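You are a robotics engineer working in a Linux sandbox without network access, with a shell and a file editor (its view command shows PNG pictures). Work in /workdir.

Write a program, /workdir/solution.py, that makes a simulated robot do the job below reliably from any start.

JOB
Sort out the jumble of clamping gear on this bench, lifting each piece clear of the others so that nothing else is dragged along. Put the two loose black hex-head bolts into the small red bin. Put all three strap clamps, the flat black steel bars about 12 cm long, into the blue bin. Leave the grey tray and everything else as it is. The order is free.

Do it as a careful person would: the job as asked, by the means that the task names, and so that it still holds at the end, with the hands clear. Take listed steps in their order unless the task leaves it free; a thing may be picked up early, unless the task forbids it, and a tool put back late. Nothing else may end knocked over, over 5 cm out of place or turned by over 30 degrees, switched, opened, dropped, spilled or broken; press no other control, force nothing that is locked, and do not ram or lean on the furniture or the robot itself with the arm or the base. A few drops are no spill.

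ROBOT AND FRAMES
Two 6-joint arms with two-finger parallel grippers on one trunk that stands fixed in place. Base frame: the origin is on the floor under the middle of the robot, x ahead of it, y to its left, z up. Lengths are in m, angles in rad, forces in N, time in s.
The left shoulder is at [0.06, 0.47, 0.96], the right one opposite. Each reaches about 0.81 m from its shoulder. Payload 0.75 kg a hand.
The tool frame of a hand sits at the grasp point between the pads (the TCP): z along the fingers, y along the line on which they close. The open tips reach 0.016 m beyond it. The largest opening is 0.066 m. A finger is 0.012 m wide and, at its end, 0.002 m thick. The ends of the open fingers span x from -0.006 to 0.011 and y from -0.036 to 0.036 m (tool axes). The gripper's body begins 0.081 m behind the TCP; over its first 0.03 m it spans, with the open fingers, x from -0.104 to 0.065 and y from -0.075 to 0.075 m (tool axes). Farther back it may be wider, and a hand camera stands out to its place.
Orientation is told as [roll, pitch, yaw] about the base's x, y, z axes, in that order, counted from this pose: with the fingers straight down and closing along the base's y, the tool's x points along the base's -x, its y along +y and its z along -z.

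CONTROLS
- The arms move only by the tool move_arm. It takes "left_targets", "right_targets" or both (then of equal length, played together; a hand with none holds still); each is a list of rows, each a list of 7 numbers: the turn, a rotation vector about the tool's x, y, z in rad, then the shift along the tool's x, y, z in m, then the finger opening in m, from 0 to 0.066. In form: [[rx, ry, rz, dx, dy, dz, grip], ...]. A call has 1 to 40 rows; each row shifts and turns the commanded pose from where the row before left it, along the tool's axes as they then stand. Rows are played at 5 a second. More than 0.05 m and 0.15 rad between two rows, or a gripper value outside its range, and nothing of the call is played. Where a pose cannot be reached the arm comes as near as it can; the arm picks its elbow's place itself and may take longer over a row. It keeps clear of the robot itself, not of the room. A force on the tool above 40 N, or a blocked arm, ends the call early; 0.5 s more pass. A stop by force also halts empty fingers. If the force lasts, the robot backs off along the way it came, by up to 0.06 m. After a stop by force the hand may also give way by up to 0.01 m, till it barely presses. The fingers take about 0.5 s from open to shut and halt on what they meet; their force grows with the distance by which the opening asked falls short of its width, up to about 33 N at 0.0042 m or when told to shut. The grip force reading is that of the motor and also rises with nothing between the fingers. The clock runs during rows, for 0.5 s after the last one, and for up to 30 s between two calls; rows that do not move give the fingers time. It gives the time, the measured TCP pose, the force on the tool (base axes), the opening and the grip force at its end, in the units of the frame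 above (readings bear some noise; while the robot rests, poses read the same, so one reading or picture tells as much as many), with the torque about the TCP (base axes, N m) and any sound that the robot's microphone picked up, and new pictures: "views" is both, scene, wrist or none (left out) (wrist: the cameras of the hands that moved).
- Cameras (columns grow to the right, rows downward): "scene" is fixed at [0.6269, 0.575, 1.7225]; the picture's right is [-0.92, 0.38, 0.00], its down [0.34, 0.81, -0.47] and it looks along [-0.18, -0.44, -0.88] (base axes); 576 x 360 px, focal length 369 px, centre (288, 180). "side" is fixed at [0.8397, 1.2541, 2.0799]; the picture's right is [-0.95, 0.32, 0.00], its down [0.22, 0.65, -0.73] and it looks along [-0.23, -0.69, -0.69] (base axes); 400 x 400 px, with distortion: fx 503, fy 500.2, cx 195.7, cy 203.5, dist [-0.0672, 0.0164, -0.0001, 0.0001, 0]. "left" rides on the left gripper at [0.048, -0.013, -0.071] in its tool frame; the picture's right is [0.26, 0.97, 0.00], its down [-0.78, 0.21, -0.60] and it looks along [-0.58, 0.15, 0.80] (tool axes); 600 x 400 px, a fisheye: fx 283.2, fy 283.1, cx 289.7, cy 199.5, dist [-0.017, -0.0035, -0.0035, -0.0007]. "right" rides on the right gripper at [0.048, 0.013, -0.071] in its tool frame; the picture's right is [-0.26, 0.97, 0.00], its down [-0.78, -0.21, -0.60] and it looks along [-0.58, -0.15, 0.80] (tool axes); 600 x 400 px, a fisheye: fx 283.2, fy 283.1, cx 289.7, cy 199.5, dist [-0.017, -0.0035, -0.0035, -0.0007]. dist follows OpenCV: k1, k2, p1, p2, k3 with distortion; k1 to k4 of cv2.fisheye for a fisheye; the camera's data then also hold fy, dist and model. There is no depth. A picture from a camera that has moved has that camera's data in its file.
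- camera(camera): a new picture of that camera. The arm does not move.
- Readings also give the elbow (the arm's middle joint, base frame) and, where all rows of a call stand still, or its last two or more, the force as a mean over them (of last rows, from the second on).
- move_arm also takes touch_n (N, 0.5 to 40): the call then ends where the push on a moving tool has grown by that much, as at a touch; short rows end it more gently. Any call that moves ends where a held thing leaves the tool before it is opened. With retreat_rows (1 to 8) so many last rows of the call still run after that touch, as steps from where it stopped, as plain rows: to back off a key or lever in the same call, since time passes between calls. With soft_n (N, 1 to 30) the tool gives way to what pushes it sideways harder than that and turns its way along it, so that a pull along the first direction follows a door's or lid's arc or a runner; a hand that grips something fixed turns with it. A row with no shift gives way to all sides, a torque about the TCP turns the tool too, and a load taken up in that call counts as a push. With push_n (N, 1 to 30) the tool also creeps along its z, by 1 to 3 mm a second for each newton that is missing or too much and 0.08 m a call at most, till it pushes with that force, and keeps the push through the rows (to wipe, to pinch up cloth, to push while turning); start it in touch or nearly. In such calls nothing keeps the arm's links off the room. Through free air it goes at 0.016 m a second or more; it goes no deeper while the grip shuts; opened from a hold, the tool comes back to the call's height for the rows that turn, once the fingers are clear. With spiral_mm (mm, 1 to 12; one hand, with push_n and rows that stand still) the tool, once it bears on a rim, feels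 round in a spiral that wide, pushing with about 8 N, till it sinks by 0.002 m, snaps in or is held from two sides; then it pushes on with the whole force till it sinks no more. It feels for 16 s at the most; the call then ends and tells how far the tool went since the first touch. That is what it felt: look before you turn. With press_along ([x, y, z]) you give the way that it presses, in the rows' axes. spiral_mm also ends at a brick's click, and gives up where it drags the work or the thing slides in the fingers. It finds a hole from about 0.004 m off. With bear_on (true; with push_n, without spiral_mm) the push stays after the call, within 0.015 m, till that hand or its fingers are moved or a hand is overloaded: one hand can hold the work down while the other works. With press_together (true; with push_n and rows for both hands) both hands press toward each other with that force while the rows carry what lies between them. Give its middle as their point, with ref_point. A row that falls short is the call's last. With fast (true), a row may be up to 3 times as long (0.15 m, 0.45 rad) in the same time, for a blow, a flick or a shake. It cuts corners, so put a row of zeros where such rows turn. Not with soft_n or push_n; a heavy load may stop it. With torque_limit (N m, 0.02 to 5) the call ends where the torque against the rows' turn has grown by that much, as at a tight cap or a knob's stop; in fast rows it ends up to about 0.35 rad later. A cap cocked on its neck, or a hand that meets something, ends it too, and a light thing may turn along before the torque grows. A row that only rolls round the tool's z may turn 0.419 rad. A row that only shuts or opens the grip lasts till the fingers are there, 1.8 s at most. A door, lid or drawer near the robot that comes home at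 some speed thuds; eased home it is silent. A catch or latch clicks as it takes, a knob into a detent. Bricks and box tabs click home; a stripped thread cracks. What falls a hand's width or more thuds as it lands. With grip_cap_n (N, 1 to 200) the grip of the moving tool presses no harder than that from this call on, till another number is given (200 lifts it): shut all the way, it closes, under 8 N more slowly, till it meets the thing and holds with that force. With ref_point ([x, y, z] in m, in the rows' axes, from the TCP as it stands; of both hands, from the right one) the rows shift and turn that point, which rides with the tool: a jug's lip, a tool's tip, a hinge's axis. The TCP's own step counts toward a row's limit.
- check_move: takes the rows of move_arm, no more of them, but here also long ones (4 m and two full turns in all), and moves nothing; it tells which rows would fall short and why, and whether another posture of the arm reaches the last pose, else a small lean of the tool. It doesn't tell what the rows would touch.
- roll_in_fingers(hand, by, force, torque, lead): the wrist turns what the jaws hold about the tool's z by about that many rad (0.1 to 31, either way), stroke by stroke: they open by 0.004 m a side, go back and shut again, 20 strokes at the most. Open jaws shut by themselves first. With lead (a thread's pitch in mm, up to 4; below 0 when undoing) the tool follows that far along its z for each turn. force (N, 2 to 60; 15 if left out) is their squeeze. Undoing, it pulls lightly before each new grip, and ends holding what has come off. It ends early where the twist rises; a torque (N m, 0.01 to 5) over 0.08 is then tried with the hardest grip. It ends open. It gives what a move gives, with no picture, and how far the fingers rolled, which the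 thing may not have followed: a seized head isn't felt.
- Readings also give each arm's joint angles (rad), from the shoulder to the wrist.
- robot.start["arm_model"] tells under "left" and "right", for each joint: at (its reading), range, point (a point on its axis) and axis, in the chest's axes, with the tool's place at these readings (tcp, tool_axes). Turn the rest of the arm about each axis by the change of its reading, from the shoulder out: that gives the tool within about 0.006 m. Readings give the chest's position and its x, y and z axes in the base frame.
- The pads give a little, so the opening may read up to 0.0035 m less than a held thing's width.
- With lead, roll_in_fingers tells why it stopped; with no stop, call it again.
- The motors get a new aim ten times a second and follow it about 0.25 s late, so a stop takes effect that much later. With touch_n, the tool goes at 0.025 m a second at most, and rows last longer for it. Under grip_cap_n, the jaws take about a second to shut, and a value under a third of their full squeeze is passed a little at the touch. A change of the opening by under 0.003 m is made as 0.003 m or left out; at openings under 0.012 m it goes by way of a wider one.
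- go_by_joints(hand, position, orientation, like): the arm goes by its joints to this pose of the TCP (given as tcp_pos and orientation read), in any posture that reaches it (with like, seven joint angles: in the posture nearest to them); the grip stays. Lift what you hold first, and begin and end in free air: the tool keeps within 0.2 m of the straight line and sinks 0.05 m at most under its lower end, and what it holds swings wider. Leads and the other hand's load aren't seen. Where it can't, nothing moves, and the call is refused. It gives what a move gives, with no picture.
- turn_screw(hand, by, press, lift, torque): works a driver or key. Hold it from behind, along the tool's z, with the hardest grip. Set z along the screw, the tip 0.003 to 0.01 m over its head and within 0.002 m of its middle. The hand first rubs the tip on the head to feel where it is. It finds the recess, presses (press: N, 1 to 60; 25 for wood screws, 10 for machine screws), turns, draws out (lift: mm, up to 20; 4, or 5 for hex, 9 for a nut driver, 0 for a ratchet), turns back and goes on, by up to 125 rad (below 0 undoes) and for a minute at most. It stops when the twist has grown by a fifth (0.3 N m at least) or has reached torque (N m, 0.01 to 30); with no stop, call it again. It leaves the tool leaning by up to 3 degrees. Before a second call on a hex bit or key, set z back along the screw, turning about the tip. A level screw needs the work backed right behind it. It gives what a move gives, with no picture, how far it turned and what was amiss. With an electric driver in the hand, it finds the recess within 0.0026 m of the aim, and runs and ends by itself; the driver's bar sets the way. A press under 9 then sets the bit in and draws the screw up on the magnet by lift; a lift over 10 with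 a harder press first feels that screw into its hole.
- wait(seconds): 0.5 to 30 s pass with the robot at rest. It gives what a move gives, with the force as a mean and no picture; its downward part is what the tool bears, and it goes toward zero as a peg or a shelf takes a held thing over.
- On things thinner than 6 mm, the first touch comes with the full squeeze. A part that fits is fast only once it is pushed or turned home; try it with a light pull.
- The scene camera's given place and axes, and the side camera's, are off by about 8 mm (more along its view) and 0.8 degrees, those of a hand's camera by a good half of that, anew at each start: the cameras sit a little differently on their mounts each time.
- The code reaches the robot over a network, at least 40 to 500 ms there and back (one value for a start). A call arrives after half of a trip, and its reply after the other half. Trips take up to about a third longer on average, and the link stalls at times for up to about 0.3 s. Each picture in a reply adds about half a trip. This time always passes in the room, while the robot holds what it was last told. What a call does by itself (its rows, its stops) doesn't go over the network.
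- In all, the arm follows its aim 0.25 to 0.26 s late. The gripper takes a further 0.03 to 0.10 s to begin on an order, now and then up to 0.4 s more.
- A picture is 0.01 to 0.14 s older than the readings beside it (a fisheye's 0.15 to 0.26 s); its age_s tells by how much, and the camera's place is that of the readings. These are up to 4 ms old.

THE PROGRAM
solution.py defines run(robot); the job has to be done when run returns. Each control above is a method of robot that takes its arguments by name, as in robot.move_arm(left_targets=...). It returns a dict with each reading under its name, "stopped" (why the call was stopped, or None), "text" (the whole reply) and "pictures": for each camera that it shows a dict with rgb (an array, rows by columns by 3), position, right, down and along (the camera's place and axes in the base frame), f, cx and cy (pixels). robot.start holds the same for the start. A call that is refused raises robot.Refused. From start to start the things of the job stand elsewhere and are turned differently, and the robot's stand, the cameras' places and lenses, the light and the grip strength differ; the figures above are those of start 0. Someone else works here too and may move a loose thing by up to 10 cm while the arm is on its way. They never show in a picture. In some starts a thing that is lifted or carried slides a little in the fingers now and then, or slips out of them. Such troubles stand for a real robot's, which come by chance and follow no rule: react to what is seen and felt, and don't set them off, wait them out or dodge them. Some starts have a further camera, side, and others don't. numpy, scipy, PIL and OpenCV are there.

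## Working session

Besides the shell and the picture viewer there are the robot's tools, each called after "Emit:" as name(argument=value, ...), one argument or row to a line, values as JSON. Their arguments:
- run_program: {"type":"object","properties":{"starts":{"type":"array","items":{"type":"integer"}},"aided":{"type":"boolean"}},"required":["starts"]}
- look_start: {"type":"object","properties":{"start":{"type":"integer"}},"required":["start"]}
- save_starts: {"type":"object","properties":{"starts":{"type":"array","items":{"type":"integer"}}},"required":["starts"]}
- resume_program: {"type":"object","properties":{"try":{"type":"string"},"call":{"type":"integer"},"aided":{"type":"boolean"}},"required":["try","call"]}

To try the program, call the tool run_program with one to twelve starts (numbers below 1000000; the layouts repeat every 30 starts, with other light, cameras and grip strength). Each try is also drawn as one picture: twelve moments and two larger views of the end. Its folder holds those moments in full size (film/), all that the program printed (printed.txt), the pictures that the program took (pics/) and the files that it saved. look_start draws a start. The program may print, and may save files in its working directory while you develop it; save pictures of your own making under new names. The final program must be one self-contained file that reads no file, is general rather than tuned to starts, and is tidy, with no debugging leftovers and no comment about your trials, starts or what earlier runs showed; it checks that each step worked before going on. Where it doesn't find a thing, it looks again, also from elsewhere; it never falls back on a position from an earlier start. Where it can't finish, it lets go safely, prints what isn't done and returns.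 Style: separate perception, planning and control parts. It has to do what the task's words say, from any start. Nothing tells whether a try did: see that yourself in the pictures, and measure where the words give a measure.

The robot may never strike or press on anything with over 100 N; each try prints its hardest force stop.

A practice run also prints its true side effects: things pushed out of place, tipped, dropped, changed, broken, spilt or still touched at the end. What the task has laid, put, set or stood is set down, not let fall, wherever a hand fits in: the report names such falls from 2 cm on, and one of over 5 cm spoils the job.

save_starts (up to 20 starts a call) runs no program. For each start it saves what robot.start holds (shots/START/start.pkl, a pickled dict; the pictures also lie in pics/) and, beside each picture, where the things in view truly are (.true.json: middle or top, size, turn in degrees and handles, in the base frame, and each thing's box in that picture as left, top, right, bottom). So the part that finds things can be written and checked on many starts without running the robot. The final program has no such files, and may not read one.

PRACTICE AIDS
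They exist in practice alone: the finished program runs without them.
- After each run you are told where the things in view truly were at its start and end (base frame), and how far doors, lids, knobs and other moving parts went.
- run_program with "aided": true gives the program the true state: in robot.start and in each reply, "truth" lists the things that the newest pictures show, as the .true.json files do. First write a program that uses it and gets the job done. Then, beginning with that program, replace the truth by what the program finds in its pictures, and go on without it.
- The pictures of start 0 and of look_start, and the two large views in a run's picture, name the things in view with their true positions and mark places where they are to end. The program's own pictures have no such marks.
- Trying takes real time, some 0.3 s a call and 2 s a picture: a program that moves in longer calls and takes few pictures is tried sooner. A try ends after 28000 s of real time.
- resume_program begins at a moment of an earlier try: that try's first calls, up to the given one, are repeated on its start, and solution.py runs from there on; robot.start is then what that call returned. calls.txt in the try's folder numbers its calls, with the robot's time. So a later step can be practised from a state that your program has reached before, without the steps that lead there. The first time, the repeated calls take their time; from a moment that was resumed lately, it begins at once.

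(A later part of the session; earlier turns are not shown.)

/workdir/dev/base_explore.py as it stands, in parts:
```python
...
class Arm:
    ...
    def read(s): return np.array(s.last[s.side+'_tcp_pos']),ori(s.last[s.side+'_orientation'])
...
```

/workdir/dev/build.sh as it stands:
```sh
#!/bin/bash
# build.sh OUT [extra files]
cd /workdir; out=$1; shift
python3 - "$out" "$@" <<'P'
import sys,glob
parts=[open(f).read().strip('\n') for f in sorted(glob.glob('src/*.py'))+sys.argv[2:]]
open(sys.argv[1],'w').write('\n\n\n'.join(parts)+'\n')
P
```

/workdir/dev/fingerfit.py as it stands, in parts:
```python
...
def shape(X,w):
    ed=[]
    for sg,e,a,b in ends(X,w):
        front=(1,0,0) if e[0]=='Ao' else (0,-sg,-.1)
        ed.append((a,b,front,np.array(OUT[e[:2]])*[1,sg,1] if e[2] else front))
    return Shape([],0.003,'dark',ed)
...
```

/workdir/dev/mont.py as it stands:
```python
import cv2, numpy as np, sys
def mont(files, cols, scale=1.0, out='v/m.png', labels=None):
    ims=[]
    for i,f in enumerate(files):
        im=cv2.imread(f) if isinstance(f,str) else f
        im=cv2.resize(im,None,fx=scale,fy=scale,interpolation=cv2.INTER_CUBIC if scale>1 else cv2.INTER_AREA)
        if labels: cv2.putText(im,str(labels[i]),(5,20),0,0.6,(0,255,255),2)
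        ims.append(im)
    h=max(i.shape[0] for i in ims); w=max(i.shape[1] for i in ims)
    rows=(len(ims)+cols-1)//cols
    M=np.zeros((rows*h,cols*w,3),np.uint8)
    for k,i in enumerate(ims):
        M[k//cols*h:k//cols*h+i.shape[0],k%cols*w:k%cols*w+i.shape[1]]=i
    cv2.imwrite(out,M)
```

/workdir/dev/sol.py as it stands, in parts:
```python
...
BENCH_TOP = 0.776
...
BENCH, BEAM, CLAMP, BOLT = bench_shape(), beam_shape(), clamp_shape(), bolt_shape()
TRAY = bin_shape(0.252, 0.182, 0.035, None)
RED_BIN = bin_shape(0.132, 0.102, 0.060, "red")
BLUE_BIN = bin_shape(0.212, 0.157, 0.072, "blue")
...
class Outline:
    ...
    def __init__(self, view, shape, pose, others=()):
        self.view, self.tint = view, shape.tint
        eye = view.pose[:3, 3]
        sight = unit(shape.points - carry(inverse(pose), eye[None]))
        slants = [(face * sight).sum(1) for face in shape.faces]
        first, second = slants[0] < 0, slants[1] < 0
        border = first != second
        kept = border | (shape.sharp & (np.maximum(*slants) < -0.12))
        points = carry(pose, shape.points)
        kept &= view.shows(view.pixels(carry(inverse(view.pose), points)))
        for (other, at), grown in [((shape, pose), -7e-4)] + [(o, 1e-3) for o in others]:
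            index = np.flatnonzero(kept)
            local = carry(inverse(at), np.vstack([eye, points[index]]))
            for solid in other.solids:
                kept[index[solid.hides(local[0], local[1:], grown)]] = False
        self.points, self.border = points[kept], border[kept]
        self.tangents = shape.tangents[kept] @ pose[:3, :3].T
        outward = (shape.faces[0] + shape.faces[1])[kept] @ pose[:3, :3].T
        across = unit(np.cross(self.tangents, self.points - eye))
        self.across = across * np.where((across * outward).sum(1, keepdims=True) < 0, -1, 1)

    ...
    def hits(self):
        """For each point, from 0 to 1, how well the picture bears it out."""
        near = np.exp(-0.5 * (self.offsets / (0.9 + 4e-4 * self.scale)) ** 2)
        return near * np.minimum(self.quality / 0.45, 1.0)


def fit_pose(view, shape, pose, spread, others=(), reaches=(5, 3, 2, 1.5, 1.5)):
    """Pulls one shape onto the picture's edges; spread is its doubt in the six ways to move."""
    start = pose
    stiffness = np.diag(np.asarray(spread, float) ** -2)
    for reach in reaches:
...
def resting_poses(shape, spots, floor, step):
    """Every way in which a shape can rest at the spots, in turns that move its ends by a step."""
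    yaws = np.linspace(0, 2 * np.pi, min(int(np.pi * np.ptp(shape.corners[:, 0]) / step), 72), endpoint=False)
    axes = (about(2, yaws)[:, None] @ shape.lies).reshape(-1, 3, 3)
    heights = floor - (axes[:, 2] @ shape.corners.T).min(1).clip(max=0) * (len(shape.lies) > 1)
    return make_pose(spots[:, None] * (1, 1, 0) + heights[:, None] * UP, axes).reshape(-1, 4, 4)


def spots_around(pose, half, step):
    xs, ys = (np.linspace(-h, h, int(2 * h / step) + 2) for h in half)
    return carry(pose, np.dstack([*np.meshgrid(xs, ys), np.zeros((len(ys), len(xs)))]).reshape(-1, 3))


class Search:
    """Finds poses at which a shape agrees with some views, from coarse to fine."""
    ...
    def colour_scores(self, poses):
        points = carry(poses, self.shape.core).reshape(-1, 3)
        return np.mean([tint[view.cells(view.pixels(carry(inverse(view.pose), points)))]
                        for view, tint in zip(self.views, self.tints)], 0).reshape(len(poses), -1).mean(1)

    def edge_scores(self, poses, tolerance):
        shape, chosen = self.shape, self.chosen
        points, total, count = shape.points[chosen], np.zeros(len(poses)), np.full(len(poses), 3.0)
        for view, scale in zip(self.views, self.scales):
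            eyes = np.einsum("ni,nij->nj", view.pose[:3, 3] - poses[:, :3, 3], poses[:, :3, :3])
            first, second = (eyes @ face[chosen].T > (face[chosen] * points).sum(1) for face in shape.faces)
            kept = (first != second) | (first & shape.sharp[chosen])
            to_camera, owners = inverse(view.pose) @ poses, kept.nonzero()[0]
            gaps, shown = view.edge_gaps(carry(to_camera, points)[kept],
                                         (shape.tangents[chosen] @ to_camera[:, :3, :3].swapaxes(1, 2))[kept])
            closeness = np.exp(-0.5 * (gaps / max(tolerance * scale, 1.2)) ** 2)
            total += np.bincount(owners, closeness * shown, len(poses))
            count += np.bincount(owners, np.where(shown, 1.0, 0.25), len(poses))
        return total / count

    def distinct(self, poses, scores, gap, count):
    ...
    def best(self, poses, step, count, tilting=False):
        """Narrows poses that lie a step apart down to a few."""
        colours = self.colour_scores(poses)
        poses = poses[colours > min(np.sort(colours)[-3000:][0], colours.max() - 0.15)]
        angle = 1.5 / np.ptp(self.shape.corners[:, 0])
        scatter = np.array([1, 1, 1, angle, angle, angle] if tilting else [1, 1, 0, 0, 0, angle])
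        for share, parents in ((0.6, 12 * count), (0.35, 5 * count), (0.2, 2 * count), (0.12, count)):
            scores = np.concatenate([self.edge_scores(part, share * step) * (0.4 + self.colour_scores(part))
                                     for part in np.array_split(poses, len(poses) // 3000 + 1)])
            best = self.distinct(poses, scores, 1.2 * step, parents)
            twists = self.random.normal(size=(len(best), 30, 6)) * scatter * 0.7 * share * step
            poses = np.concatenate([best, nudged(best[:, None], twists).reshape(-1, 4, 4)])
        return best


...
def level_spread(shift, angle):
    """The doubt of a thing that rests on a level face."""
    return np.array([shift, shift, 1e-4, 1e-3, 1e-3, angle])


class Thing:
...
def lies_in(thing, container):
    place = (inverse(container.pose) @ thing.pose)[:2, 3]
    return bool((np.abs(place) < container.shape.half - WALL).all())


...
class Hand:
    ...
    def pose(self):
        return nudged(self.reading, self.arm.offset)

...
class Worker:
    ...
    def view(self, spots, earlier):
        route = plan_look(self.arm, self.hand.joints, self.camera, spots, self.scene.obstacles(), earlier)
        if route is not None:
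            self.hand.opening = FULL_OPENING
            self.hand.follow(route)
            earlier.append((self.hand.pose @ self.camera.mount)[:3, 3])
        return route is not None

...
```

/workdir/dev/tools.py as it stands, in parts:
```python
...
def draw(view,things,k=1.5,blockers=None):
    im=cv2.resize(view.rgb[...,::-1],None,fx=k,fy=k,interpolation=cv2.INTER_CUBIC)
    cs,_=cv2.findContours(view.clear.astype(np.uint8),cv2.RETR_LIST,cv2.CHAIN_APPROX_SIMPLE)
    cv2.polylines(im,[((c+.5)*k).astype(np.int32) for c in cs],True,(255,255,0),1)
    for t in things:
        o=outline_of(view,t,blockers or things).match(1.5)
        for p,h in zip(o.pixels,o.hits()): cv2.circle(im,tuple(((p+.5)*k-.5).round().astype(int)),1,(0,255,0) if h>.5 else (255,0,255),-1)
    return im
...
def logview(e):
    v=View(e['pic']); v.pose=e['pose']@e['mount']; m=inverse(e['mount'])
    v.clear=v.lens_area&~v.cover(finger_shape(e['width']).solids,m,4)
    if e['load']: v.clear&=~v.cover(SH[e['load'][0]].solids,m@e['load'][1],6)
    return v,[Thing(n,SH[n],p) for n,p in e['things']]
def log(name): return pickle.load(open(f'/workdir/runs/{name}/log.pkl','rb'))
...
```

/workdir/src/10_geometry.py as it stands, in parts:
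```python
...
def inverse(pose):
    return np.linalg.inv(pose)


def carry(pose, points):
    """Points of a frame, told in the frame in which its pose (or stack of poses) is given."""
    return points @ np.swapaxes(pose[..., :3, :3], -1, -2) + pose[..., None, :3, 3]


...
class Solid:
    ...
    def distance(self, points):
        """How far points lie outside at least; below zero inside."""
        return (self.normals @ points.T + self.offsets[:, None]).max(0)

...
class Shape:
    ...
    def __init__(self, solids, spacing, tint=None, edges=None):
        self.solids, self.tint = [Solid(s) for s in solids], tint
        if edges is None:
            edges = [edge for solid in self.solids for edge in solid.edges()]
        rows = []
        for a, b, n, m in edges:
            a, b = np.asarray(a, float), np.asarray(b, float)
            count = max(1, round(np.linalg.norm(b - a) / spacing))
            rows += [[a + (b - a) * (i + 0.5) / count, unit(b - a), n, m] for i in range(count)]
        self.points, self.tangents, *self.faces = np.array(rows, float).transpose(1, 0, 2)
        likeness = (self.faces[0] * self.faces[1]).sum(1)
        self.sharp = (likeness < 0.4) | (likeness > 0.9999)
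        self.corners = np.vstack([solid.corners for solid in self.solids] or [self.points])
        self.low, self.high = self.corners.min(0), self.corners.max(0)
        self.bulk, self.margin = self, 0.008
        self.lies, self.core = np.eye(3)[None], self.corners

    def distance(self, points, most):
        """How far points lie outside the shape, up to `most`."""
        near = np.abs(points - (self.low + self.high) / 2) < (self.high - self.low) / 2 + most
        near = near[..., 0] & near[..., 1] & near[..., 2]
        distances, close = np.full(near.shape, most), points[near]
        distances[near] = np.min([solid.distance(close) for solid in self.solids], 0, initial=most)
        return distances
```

```bash
cd /workdir/dev; cat > t7.py <<'E'
from tools import *
import time
name=sys.argv[1]; L=log(name)
for i in map(int,sys.argv[2:] or range(len(L))):
    v,T=logview(L[i]); C=[t for t in T if t.shape in(TRAY,BLUE_BIN,RED_BIN)]; box_=min(C,key=lambda t:np.linalg.norm(t.pose[:3,3]-L[i]['pose'][:3,3]))
    known=C[:]; line=f'{i} {box_.name[:4]} z{L[i]["pose"][2,3]:.2f}'
    for shape,step in((CLAMP,.007),(BOLT,.006)):
        t0=time.time(); tr=[t for t in T if t.shape is shape and lies_in(t,box_)]
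        P=resting_poses(shape,spots_around(box_.pose,box_.shape.half+.02,step),BENCH_TOP+.003,step)
        S=Search([v],shape,box_.pose[:3,3]); R=[]
        for p in S.best(P,step,10):
            oth=[(t.shape,t.pose) for t in known]
            p,o=fit_pose(v,shape,p,level_spread(.003,.06),oth,reaches=(4,2.5,1.5))
            h=o.hits(); pen=min(t.shape.distance(carry(inverse(t.pose)@p,np.vstack([shape.points,shape.core])),.01).min() for t in known)
            err=min([np.abs(carry(p,shape.core)-carry(t.pose,shape.core)).max() for t in tr],default=1); near=min([np.linalg.norm(p[:3,3]-t.pose[:3,3]) for t in tr],default=1)
            R.append((h.sum()/(len(h)+8),S.edge_scores(p[None],.001)[0],S.colour_scores(p[None])[0],len(h),err,near,pen))
        R.sort(key=lambda r:-r[0]*(.4+r[2])); f=lambda r:'%d/%d/%d(%d)'%(100*r[0],100*r[1],100*r[2],r[3])
        line+=' || %d: '%len(tr)+' '.join(f(r) for r in R if r[4]<.006)+' ~ '+' '.join([f(r) for r in R if r[4]>=.006 and r[5]<.03 ][:1])+' x '+' '.join([f(r) for r in R if r[5]>=.03 and r[6]>-.001][:1])
        known+=tr
    print(line,'%.1f'%(time.time()-t0))
E
export OMP_NUM_THREADS=1; (python3 t7.py 009_start30 0 1 2 3 4 6 10 11 17 18 30 31 32 33 37 38 > /tmp/a.txt & python3 t7.py 009_start27 0 1 2 3 4 9 10 17 18 30 31 32 33 37 38 > /tmp/b.txt; wait); cat /tmp/a.txt /tmp/b.txt
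```

```text
0 repo z1.04 || 3:  ~  x 74/64/86(96) || 2: 73/63/100(55) 63/52/100(58) 63/55/100(55) ~ 54/46/90(61) x  0.3
1 reje z1.10 || 0:  ~  x 55/58/81(96) || 0:  ~  x 37/39/92(61) 0.2
2 repo z0.94 || 3: 75/67/88(96) 67/69/75(96) ~ 63/55/77(89) x 61/53/83(86) || 2: 76/56/98(58) 77/58/80(39) ~ 58/39/96(45) x  0.3
3 repo z0.88 || 3:  ~ 63/54/86(68) x  || 2: 78/74/100(53) ~ 48/45/100(67) x  0.5
4 repo z0.85 || 3:  ~  x  || 2:  ~  x  0.4
6 repo z0.86 || 2:  ~  x  || 2: 76/68/89(47) 48/44/89(50) ~ 50/43/94(52) x  0.3
10 part z0.90 || 1: 63/63/53(70) ~ 53/44/70(62) x  || 0:  ~  x  0.3
11 repo z0.88 || 2:  ~ 57/53/86(62) x 56/46/80(78) || 2:  ~  x 55/46/100(55) 0.3
17 part z0.90 || 2: 66/65/88(70) 64/67/73(96) ~ 61/65/93(70) x  || 0:  ~  x  0.3
18 repo z0.89 || 1: 60/74/97(70) ~ 64/70/95(70) x 56/55/96(54) || 2:  ~ 62/43/90(36) x 57/40/100(47) 0.3
30 part z0.89 || 3: 67/71/64(68) ~ 62/51/80(64) x 38/55/84(27) || 0:  ~  x 40/45/84(60) 0.3
31 repo z0.94 || 0:  ~  x  || 2: 75/62/100(59) 73/64/100(62) 46/44/100(53) 48/40/88(64) ~ 50/38/100(59) x  0.3
32 repo z0.88 || 0:  ~  x  || 2: 74/59/100(63) ~ 48/34/100(55) x 0/43/93(0) 0.5
33 repo z0.84 || 0:  ~  x  || 2: 78/65/98(63) ~ 53/39/100(63) x  0.4
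37 reje z0.89 || 0:  ~  x 48/49/59(36) || 0:  ~  x 35/35/74(58) 0.2
38 reje z0.88 || 0:  ~  x  || 1: 78/70/100(55) ~ 68/59/100(51) x  0.2
0 part z1.03 || 0:  ~  x 48/45/64(70) || 0:  ~  x  0.3
1 repo z1.07 || 3:  ~  x 73/66/88(93) || 2: 74/53/100(59) 72/60/82(64) 55/44/99(53) ~ 52/42/91(55) x  0.3
2 repo z0.95 || 3: 78/71/76(91) ~ 66/53/81(96) x 47/49/92(73) || 2: 81/67/93(54) 76/58/100(57) 59/39/100(52) ~ 51/35/100(57) x  0.3
3 repo z0.87 || 3: 57/57/96(96) ~ 54/53/95(96) x  || 2:  ~  x  0.4
4 repo z0.85 || 3:  ~  x  || 2:  ~  x  0.4
9 part z0.89 || 0:  ~  x 44/22/60(38) || 0:  ~  x 24/29/52(24) 0.3
10 part z0.89 || 1: 57/59/86(56) ~ 57/53/84(60) x  || 0:  ~  x  0.3
17 part z0.90 || 2: 78/81/72(96) 63/68/78(60) ~ 67/57/72(96) x  || 0:  ~  x 49/34/83(59) 0.3
18 repo z0.87 || 1: 46/65/100(60) ~ 67/60/100(44) x  || 2: 75/62/100(51) ~ 61/51/100(54) x  0.4
30 repo z0.94 || 0:  ~  x  || 2: 72/59/100(64) 65/54/100(53) 55/37/100(53) 52/37/82(63) ~ 47/40/98(53) x  0.3
31 repo z0.87 || 0:  ~  x  || 2: 72/60/100(63) ~ 48/38/92(55) x 0/48/94(0) 0.4
32 repo z0.84 || 0:  ~  x  || 2: 72/68/100(60) ~  x  0.3
33 repo z0.80 || 0:  ~  x 38/35/66(38) || 2: 73/65/99(59) ~ 57/45/98(60) x  0.4
37 reje z0.88 || 0:  ~  x  || 1: 64/64/83(55) ~ 72/57/100(51) x  0.2
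38 repo z0.88 || 0:  ~  x  || 1: 68/61/100(63) ~ 52/36/100(64) x  0.3
```

```bash
cd /workdir; python3 - <<'P'
def sub(f,a,b):
    s=open(f).read(); assert a in s,(f,a); open(f,'w').write(s.replace(a,b,1))
f='src/35_search.py'
sub(f,"        poses = poses[colours > min(np.sort(colours)[-3000:][0], colours.max() - 0.15)]\n","        poses = poses[colours >= min(max(np.sort(colours)[-20000:][0], 0.52), colours.max() - 0.1)]\n")
sub(f,'''        points, total, count = shape.points[chosen], np.zeros(len(poses)), np.full(len(poses), 3.0)
''','''        points, total, count = shape.points[chosen], 0.0, 0.0
''')
sub(f,"            to_camera, owners = inverse(view.pose) @ poses, kept.nonzero()[0]\n","            to_camera = inverse(view.pose) @ poses\n            groups = (2 * np.arange(len(poses))[:, None] + shape.lengthwise[chosen])[kept]\n")
sub(f,'''            total += np.bincount(owners, closeness * shown, len(poses))
            count += np.bincount(owners, np.where(shown, 1.0, 0.25), len(poses))
        return total / count
''','''            total += np.bincount(groups, closeness * shown, 2 * len(poses))
            count += np.bincount(groups, np.where(shown, 1.0, 0.2), 2 * len(poses))
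        return (total / (count + 2)).reshape(-1, 2).mean(1)
''')
sub('src/10_geometry.py',"        self.corners = np.vstack([solid","        self.lengthwise = np.abs(self.tangents[:, 0]) > 0.8\n        self.corners = np.vstack([solid")
f='src/30_view.py'
sub(f,"        points = carry(pose, shape.points)\n","        points, facing = carry(pose, shape.points), kept.sum()\n")
sub(f,"        self.points, self.border = points[kept], border[kept]\n","        self.points, self.border, self.lengthwise = points[kept], border[kept], shape.lengthwise[kept]\n        self.share_in_view = kept.sum() / max(facing, 1)\n")
sub(f,'''        return near * np.minimum(self.quality / 0.45, 1.0)
''','''        return near * np.minimum(self.quality / 0.45, 1.0)

    def support(self):
        """From 0 to 1, how well the picture bears the outline out. Sides and ends count alike."""
        hits = self.hits()
        return np.mean([(hits[part].sum() + 1.2) / (part.sum() + 3) for part in (self.lengthwise, ~self.lengthwise)])
''')
s=open('dev/t7.py').read()
s=s.replace("h.sum()/(len(h)+8)","o.support()").replace("err,near,pen))","err,near,pen,p))").replace("        known+=tr\n","        known+=tr\n        F+=[Thing('f',shape,r[7]) for r in R if r[4]>=.006 and r[6]>-.001 and r[0]>.55][:1]\n").replace("    known=C[:];","    F=[]; known=C[:];").replace("L=log(name)","L=log(name); ims=[]")
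s+="    if F: ims.append(draw(v,F,1.3,C))\nmont(ims[:9],3,.7,'/workdir/v/%s.png'%name)\n"
open('dev/t7.py','w').write(s)
P
dev/build.sh dev/sol.py; cd dev; export OMP_NUM_THREADS=1; (python3 t7.py 009_start30 0 1 2 3 4 6 10 11 17 18 30 31 32 33 37 38 > /tmp/a.txt & python3 t7.py 009_start27 0 1 2 3 4 9 10 17 18 30 31 32 33 37 38 > /tmp/b.txt; wait); cat /tmp/a.txt /tmp/b.txt
```

```text
0 repo z1.04 || 3:  ~ 37/39/59(60) x 60/56/76(104) || 2: 79/64/100(55) 73/60/100(55) 68/54/100(59) ~ 55/53/88(61) x  0.4
1 reje z1.10 || 0:  ~  x  || 0:  ~  x 42/39/92(61) 0.3
2 repo z0.94 || 3: 76/62/88(96) 69/63/75(96) 73/59/67(96) ~ 54/44/92(96) x  || 2: 82/57/98(58) 86/59/80(39) ~ 52/44/90(60) x  0.5
3 repo z0.88 || 3: 71/63/74(82) 55/61/93(96) ~ 66/46/89(57) x  || 2: 85/73/100(53) ~ 70/51/90(49) x  0.5
4 repo z0.85 || 3: 82/66/67(57) ~ 64/53/81(67) x 46/50/78(72) || 2: 83/66/79(42) ~  x  0.5
6 repo z0.86 || 2: 81/67/63(54) ~  x 64/46/77(78) || 2: 84/65/89(47) ~ 65/51/80(43) x  0.5
10 part z0.90 || 1: 68/64/53(70) ~ 54/36/69(62) x  || 0:  ~  x  0.3
11 repo z0.88 || 2: 71/71/68(70) 61/51/66(57) ~ 60/49/85(62) x 49/42/74(59) || 2:  ~  x 65/47/100(56) 0.5
17 part z0.90 || 2: 72/66/88(70) 69/67/69(96) ~ 64/57/92(70) x  || 0:  ~  x 38/27/100(50) 0.5
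18 repo z0.89 || 1: 65/62/97(68) 52/56/97(46) ~ 72/60/96(70) x 41/46/96(43) || 2:  ~ 66/37/90(37) x 68/41/100(34) 0.5
30 part z0.89 || 3: 76/69/64(68) ~ 73/54/80(65) x  || 0:  ~  x 46/41/85(59) 0.4
31 repo z0.94 || 0:  ~  x  || 2: 80/62/100(59) 79/63/100(62) 52/34/87(62) ~  x  0.5
32 repo z0.88 || 0:  ~  x  || 2: 80/59/100(63) ~ 54/42/97(53) x 40/39/100(0) 0.5
33 repo z0.84 || 0:  ~  x 42/27/84(59) || 2: 83/64/100(62) 61/43/100(63) ~ 55/43/94(59) x  0.5
37 reje z0.89 || 0:  ~  x 49/48/56(28) || 0:  ~  x 42/33/71(61) 0.2
38 reje z0.88 || 0:  ~  x 71/64/88(48) || 1: 84/69/100(55) ~ 74/58/100(51) x  0.3
0 part z1.03 || 0:  ~  x  || 0:  ~  x 41/43/73(46) 0.3
1 repo z1.07 || 3:  ~  x 61/45/90(71) || 2: 79/55/100(59) 75/51/99(53) 78/61/82(64) ~ 54/43/93(58) x 32/43/100(35) 0.5
2 repo z0.95 || 3: 76/62/76(90) ~ 64/45/99(92) x 55/39/99(64) || 2: 88/66/93(54) 83/59/100(57) ~ 70/50/94(49) x  0.5
3 repo z0.87 || 3: 60/65/93(96) 72/72/71(81) ~ 59/45/99(56) x 46/52/90(60) || 2:  ~  x  0.5
4 repo z0.85 || 3:  ~ 59/51/87(51) x 38/47/100(51) || 2:  ~  x  0.5
9 part z0.89 || 0:  ~  x 55/24/61(36) || 0:  ~  x  0.2
10 part z0.89 || 1: 73/67/85(60) ~ 63/58/82(60) x  || 0:  ~  x  0.2
17 part z0.90 || 2: 76/79/72(96) 68/67/80(60) ~ 69/66/72(60) x  || 0:  ~  x  0.3
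18 repo z0.87 || 1: 69/57/100(60) ~ 66/51/100(44) x  || 2: 82/62/100(51) ~ 68/53/100(54) x  0.4
30 repo z0.94 || 0:  ~  x  || 2: 77/59/100(64) 70/54/100(53) ~ 50/41/98(53) x  0.5
31 repo z0.87 || 0:  ~  x  || 2: 78/59/100(63) ~ 58/38/87(56) x 40/49/93(0) 0.5
32 repo z0.84 || 0:  ~  x  || 2: 78/66/100(60) ~  x  0.4
33 repo z0.80 || 0:  ~  x  || 2: 79/64/99(59) ~ 62/44/98(60) x  0.4
37 reje z0.88 || 0:  ~  x 56/49/58(44) || 1: 70/65/83(55) ~ 79/56/100(51) x  0.3
38 repo z0.88 || 0:  ~  x  || 1: 74/59/100(63) ~  x  0.5
```

View /workdir/v/009_start30.png

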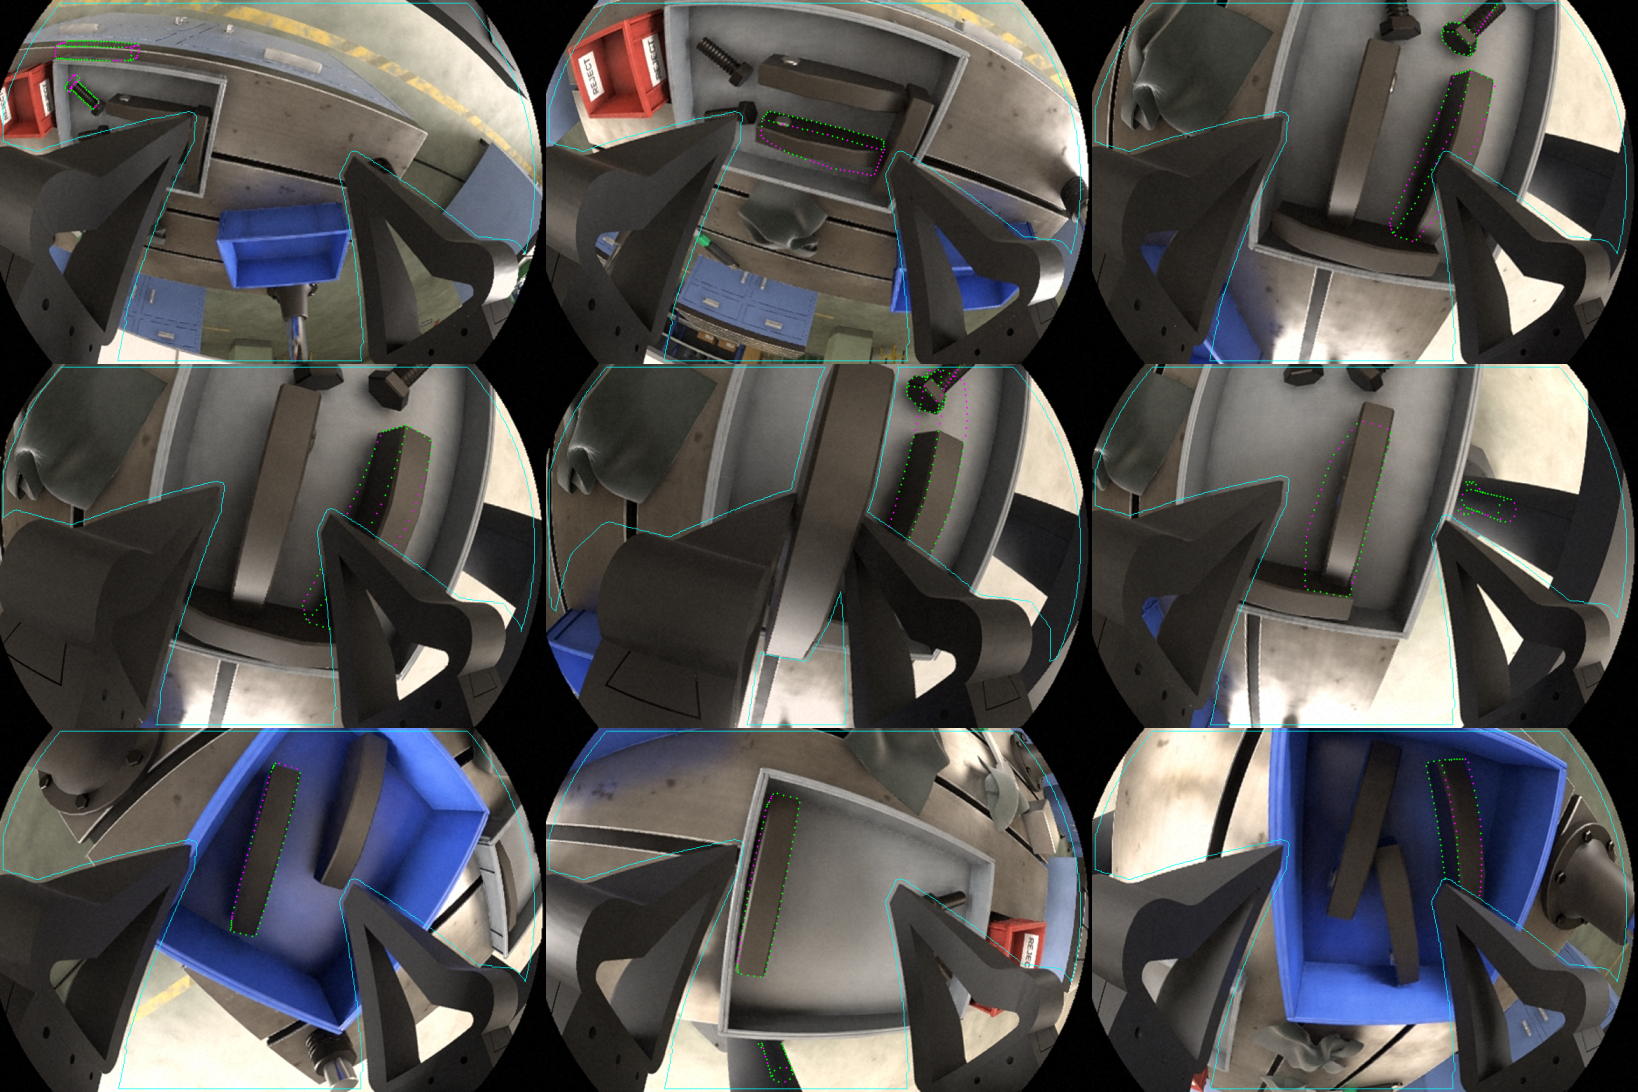

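```bash
cd /workdir && wc -l src/*.py dev/*.py
```

```text
     9 src/00_head.py
   138 src/10_geometry.py
   138 src/20_models.py
   186 src/30_view.py
    87 src/35_search.py
   105 src/40_estimate.py
    51 src/50_scene.py
   119 src/60_arm.py
   284 src/65_plan.py
    99 src/70_control.py
   106 src/80_job.py
    53 dev/aid1.py
    28 dev/base_explore.py
    11 dev/c1.py
    11 dev/c2.py
    34 dev/cam.py
    60 dev/exp2.py
    20 dev/exp3.py
    63 dev/fingerfit.py
    23 dev/fingerfit0.py
    14 dev/mont.py
    15 dev/reg.py
    40 dev/shapefit.py
  1342 dev/sol.py
    21 dev/t1.py
    42 dev/t2.py
    20 dev/t3.py
    15 dev/t4.py
    13 dev/t5.py
    17 dev/t6.py
    23 dev/t7.py
    41 dev/tools.py
    20 dev/truecam.py
     8 dev/truth.py
    17 dev/truthmodels.py
  3273 total
```

```bash
cd /workdir && cat src/00_head.py src/10_geometry.py src/20_models.py
```

```text
"""Sorts strap clamps and bolts from a tray into their bins."""
import itertools
from functools import cached_property

import cv2
import numpy as np
from scipy.ndimage import minimum_filter1d
from scipy.spatial import ConvexHull
from scipy.spatial.transform import Rotation
# --------------------------------------------------------------------------------------
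# Geometry
# --------------------------------------------------------------------------------------

UP = np.array([0.0, 0.0, 1.0])
FINGERS_DOWN = np.diag([-1.0, 1.0, -1.0])


def unit(v):
    return v / (np.linalg.norm(v, axis=-1, keepdims=True) + 1e-12)


def turn(vectors):
    vectors = np.asarray(vectors, float)
    return Rotation.from_rotvec(vectors.reshape(-1, 3)).as_matrix().reshape(vectors.shape + (3,))


def about(axis, angles):
    """Turns about the x, y or z axis, given by its number."""
    axes, i, j = np.zeros(np.shape(angles) + (3, 3)), (axis + 1) % 3, (axis + 2) % 3
    axes[..., axis, axis] = 1.0
    axes[..., i, i] = axes[..., j, j] = np.cos(angles)
    axes[..., j, i], axes[..., i, j] = np.sin(angles), -np.sin(angles)
    return axes


def turn_vector(matrix):
    return Rotation.from_matrix(matrix).as_rotvec()


def make_pose(position=(0.0, 0.0, 0.0), axes=np.eye(3)):
    """A 4 x 4 pose, or a stack of them."""
    position = np.asarray(position, float)
    pose = np.zeros(np.broadcast_shapes(position.shape[:-1], np.shape(axes)[:-2]) + (4, 4))
    pose[..., :3, :3], pose[..., :3, 3], pose[..., 3, 3] = axes, position, 1.0
    return pose


def inverse(pose):
    return np.linalg.inv(pose)


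def carry(pose, points):
    """Points of a frame, told in the frame in which its pose (or stack of poses) is given."""
    return points @ np.swapaxes(pose[..., :3, :3], -1, -2) + pose[..., None, :3, 3]


def nudged(pose, twist):
    """The pose shifted by twist[:3] and turned about its own origin by twist[3:]."""
    twist = np.asarray(twist, float)
    return make_pose(pose[..., :3, 3] + twist[..., :3], turn(twist[..., 3:]) @ pose[..., :3, :3])


def shifted(pose, shift):
    return make_pose(pose[..., :3, 3] + shift, pose[..., :3, :3])


def twist_between(a, b):
    return np.r_[b[:3, 3] - a[:3, 3], turn_vector(b[:3, :3] @ a[:3, :3].T)]


def gap_between(a, b):
    """Distance and angle from one pose to another."""
    twist = twist_between(a, b)
    return np.linalg.norm(twist[:3]), np.linalg.norm(twist[3:])


def box(xs, ys, zs):
    return np.array(list(itertools.product(xs, ys, zs)), float)


class Solid:
    """A convex body."""

    def __init__(self, corners):
        self.corners = np.asarray(corners, float)
        self.hull = ConvexHull(self.corners)
        planes = np.unique(self.hull.equations.round(6), axis=0)
        self.normals, self.offsets = planes[:, :3], planes[:, 3]

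    def distance(self, points):
        """How far points lie outside at least; below zero inside."""
        return (self.normals @ points.T + self.offsets[:, None]).max(0)

    def hides(self, eye, points, grown=0.0):
        """Whether the body lies between the eye and each of the points."""
        height = self.normals @ eye + self.offsets - grown
        slope = (points - eye) @ self.normals.T
        cross = -height / np.where(np.abs(slope) < 1e-9, 1e-9, slope)
        enter = np.where(slope <= -1e-9, cross, 0.0).max(-1)
        leave = np.where(slope > -1e-9, cross, 1.0).min(-1)
        return np.maximum(enter, 0.0) < np.minimum(leave, 1.0)

    def edges(self):
        """Each edge's two ends and the normals of its two faces."""
        hull = self.hull
        for i, others in enumerate(hull.neighbors):
            for k, j in enumerate(others):
                n, m = hull.equations[i, :3], hull.equations[j, :3]
                if j > i and n @ m < 0.9999:
                    a, b = self.corners[np.delete(hull.simplices[i], k)]
                    yield a, b, n, m


class Shape:
    """Convex solids, with points along the edges by which the shape is seen.

    An edge with the same normal for both faces is a line drawn on that face.
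    tint names the measure of colour that is higher on the shape than around it, if any is.
    core holds points well inside its outline, and lies the attitudes in which it can rest.
    A hand has to stay out of the shape's bulk, and likes to keep its margin from it.
    """

    def __init__(self, solids, spacing, tint=None, edges=None):
        self.solids, self.tint = [Solid(s) for s in solids], tint
        if edges is None:
            edges = [edge for solid in self.solids for edge in solid.edges()]
        rows = []
        for a, b, n, m in edges:
            a, b = np.asarray(a, float), np.asarray(b, float)
            count = max(1, round(np.linalg.norm(b - a) / spacing))
            rows += [[a + (b - a) * (i + 0.5) / count, unit(b - a), n, m] for i in range(count)]
        self.points, self.tangents, *self.faces = np.array(rows, float).transpose(1, 0, 2)
        likeness = (self.faces[0] * self.faces[1]).sum(1)
        self.sharp = (likeness < 0.4) | (likeness > 0.9999)
        self.lengthwise = np.abs(self.tangents[:, 0]) > 0.8
        self.corners = np.vstack([solid.corners for solid in self.solids] or [self.points])
        self.low, self.high = self.corners.min(0), self.corners.max(0)
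        self.bulk, self.margin = self, 0.008
        self.lies, self.core = np.eye(3)[None], self.corners

    def distance(self, points, most):
        """How far points lie outside the shape, up to `most`."""
        near = np.abs(points - (self.low + self.high) / 2) < (self.high - self.low) / 2 + most
        near = near[..., 0] & near[..., 1] & near[..., 2]
        distances, close = np.full(near.shape, most), points[near]
        distances[near] = np.min([solid.distance(close) for solid in self.solids], 0, initial=most)
        return distances
# --------------------------------------------------------------------------------------
# Shapes of the things and of the hand
# --------------------------------------------------------------------------------------

BENCH_TOP = 0.776
BENCH_HALF = (0.28, 0.45)
WALL = 0.0034  # from a bin's outline to its inner face
LIP = 0.0038  # how far its rim stands out
FLOOR = 0.0035
FULL_OPENING = 0.066


def prism(profile, ys):
    """The corners of a profile in the x-z plane, drawn out along y."""
    return [(x, y, z) for x, z in profile for y in ys]


def ring(radius, count, phase=0.0):
    angles = phase + np.arange(count) * 2 * np.pi / count
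    return radius * np.c_[np.cos(angles), np.sin(angles)]


def rectangle(half_x, half_y):
    """Each side's two ends and its outward normal, at height zero."""
    corners = np.array([(1, -1, 0), (1, 1, 0), (-1, 1, 0), (-1, -1, 0)]) * [half_x, half_y, 0]
    return [(a, b, unit(a + b)) for a, b in zip(corners, np.roll(corners, -1, 0))]


def bench_shape():
    """The slotted top, with its origin in the middle of its surface."""
    half_x, half_y = BENCH_HALF
    edges = [(a, b, UP, UP) for a, b, _ in rectangle(half_x, half_y)]
    for slot, side in itertools.product((-0.14, 0.0, 0.14), (-1, 1)):
        x = slot + side * 0.0057
        edges.append(((x, -half_y, 0), (x, half_y, 0), UP, (side * 0.05, 0, -1)))
    return Shape([], 0.02, "dark", edges)


def bin_shape(length, width, height, tint):
    """An open box, with its origin under the middle of its floor."""
    x, y, top = length / 2, width / 2, height * UP
    solids, edges = [box((-x + WALL, x - WALL), (-y + WALL, y - WALL), (-0.002, 0.001))], []
    for (a, b, out), (c, d, _), (e, f, _) in zip(
            *(rectangle(x - inset, y - inset) for inset in (-LIP, WALL, 0.001))):
        solids.append([c, d, e, f] + [corner + top for corner in (a, b, c, d)])
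        back = unit(a - b)
        edges += [(a + top, b + top, UP, out), (c + top, d + top, UP, UP), (e, f, out, -UP),
                  (e, e + top, out, back), (c + FLOOR * UP, d + FLOOR * UP, -out, -out)]
    shape = Shape(solids, length / 22, tint, edges)
    shape.half, shape.height = np.array([x, y]), height
    shape.core = box((-0.85 * x, 0, 0.85 * x), (-0.8 * y, 0, 0.8 * y), [0.7 * height])
    return shape


def cone(*levels):
    return [(x, y, z) for radius, z in levels for x, y in ring(radius, 12)]


def beam_shape():
    """A tapping arm's white beam, along x, with its origin at the foot of its column."""
    stations = [(-0.046, 0.012, 0.36), (-0.033, 0.033, 0.36), (0.0, 0.046, 0.365),
                (0.062, 0.046, 0.396), (0.33, 0.046, 0.396), (0.44, 0.042, 0.396),
                (0.56, 0.036, 0.374), (0.585, 0.026, 0.374), (0.596, 0.01, 0.374)]
    body = [(x, side * y, z) for x, y, top in stations for side in (-1, 1) for z in (0.245, top)]
    solids = [body, cone((0.07, 0.0), (0.07, 0.012)), cone((0.041, 0.012), (0.028, 0.09)),
              cone((0.021, 0.09), (0.021, 0.215))]
    edges = [edge for corners in solids for edge in Solid(corners).edges()]
    face = np.array([0.0, -1.0, 0.0])
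    screen = prism([(0.064, 0.293), (0.268, 0.293), (0.268, 0.396), (0.064, 0.396)], [-0.048])
    edges += [(a, b, face, face) for a, b in zip(screen, np.roll(screen, -1, 0))]
    shape = Shape(solids, 0.02, "light", edges)
    shape.core = box(np.linspace(-0.01, 0.55, 9), [0.0], [0.275])
    keep_out = [(x * 1.006, side * (y + 0.004), z)
                for x, y, _ in stations for side in (-1, 1) for z in (0.239, 0.8)]
    shape.bulk, shape.margin = Shape([cone((0.05, 0.0), (0.04, 0.24)), keep_out], 0.1), 0.03
    return shape


def clamp_shape():
    """A strap clamp standing on its straight edge, nose along x, about its centre of mass."""
    profile = np.array([(-0.062, 0.0), (0.062, 0.0), (0.062, 0.0222), (0.0335, 0.0338),
                        (-0.0195, 0.0396), (-0.062, 0.034)]) - (-0.0025, 0.0175)
    shape = Shape([prism(profile, (-0.0091, 0.0091))], 0.005, "dark")
    shape.lies = about(0, np.array([0.0, 0.5, -0.5]) * np.pi)
    shape.core = box(np.linspace(-0.05, 0.055, 4), [0.0], (-0.009, 0.006))
    shape.waist, shape.heavy = box([0.0], (-0.01, 0.01), (-0.0175, 0.0203)), True
    return shape


def bolt_shape():
    """A hex-head bolt pointing along x, about its centre of mass."""
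    head = [(x, y, z) for x in (-0.023, -0.013) for y, z in ring(0.0134, 6)]
    shank = [(x, y, z) for x in (-0.0135, 0.037) for y, z in ring(0.0075, 10)]
    shape = Shape([head, shank], 0.004, "dark")
    shape.lies = about(1, np.array([0.08, -np.pi / 2]))
    shape.core = np.vstack([box(np.linspace(-0.008, 0.032, 4), [0], [0]), box([-0.018], (-0.008, 0.008), [0])])
    shape.waist, shape.heavy = box((-0.027, 0.037), (-0.0075, 0.0075), (-0.005, 0.005)), False
    return shape


def finger_shape(opening):
    """Both fingers in the tool's frame, as the hand's camera sees them."""
    solids, edges = [], []
    for side in (-1, 1):
        def at(*points):
            return (np.array(points) * 1e-3 + (0, opening / 2, 0)) * (1, side, 1)

        tip_top, tip_low, tip_back = (8.3, 0.1, 15.7), (-1.2, -0.3, 14.8), (7.8, 1.6, 17.1)
        knee, knee_back, heel = (18.4, 6.1, -38.6), (19, 24.8, -38), (-24.5, 6.2, -49.9)
        window = (2, 1.7, -2.2)
        face = (0, -side, -0.1)
        edges += [(*at(tip_top, tip_low), face, (0, 0, 1)),
                  (*at(tip_low, heel), face, (-1, 0, 0.3)),
                  (*at(tip_back, knee_back), (1, 0, 0), (0, side, 0.4)),
                  (*at(tip_top, knee), face, face),
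                  (*at(window, (10.6, 6.1, -45.5)), face, face),
                  (*at(window, (-17.2, 6.9, -56.3)), face, face)]
        shoulder = [(19, -39), (27, -47), (28, -55), (24, -62), (-28, -62), (-26, -50)]
        solids += [at(tip_top, tip_low, tip_back, knee, knee_back, heel, (-24, 28, -50)),
                   at(*prism(shoulder, (6, 31))),
                   at(*box((-28, 23), (7, 40), (-62, -90)))]
    return Shape(solids, 0.003, "dark", edges)


def hand_shape():
    """The rail, both cameras and the wrist, in the tool's frame."""
    spare_camera = [(-0.04, -0.115), (-0.102, -0.095), (-0.112, -0.117), (-0.075, -0.135), (-0.04, -0.13)]
    return Shape([box((-0.04, 0.02), (-0.06, 0.06), (-0.081, -0.125)),
                  prism(spare_camera, (-0.022, 0.022)),
                  prism([(0.039, -0.077), (0.055, -0.066), (0.065, -0.081), (0.049, -0.093)], (-0.024, 0.024)),
                  box((-0.03, 0.03), (-0.035, 0.035), (-0.125, -0.225))], 0.011)


HAND, FINGER = hand_shape(), Shape([solid.corners for solid in finger_shape(0.0).solids[3:]], 0.009)
BENCH, BEAM, CLAMP, BOLT = bench_shape(), beam_shape(), clamp_shape(), bolt_shape()
TRAY = bin_shape(0.252, 0.182, 0.035, None)
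RED_BIN = bin_shape(0.132, 0.102, 0.060, "red")
BLUE_BIN = bin_shape(0.212, 0.157, 0.072, "blue")
```

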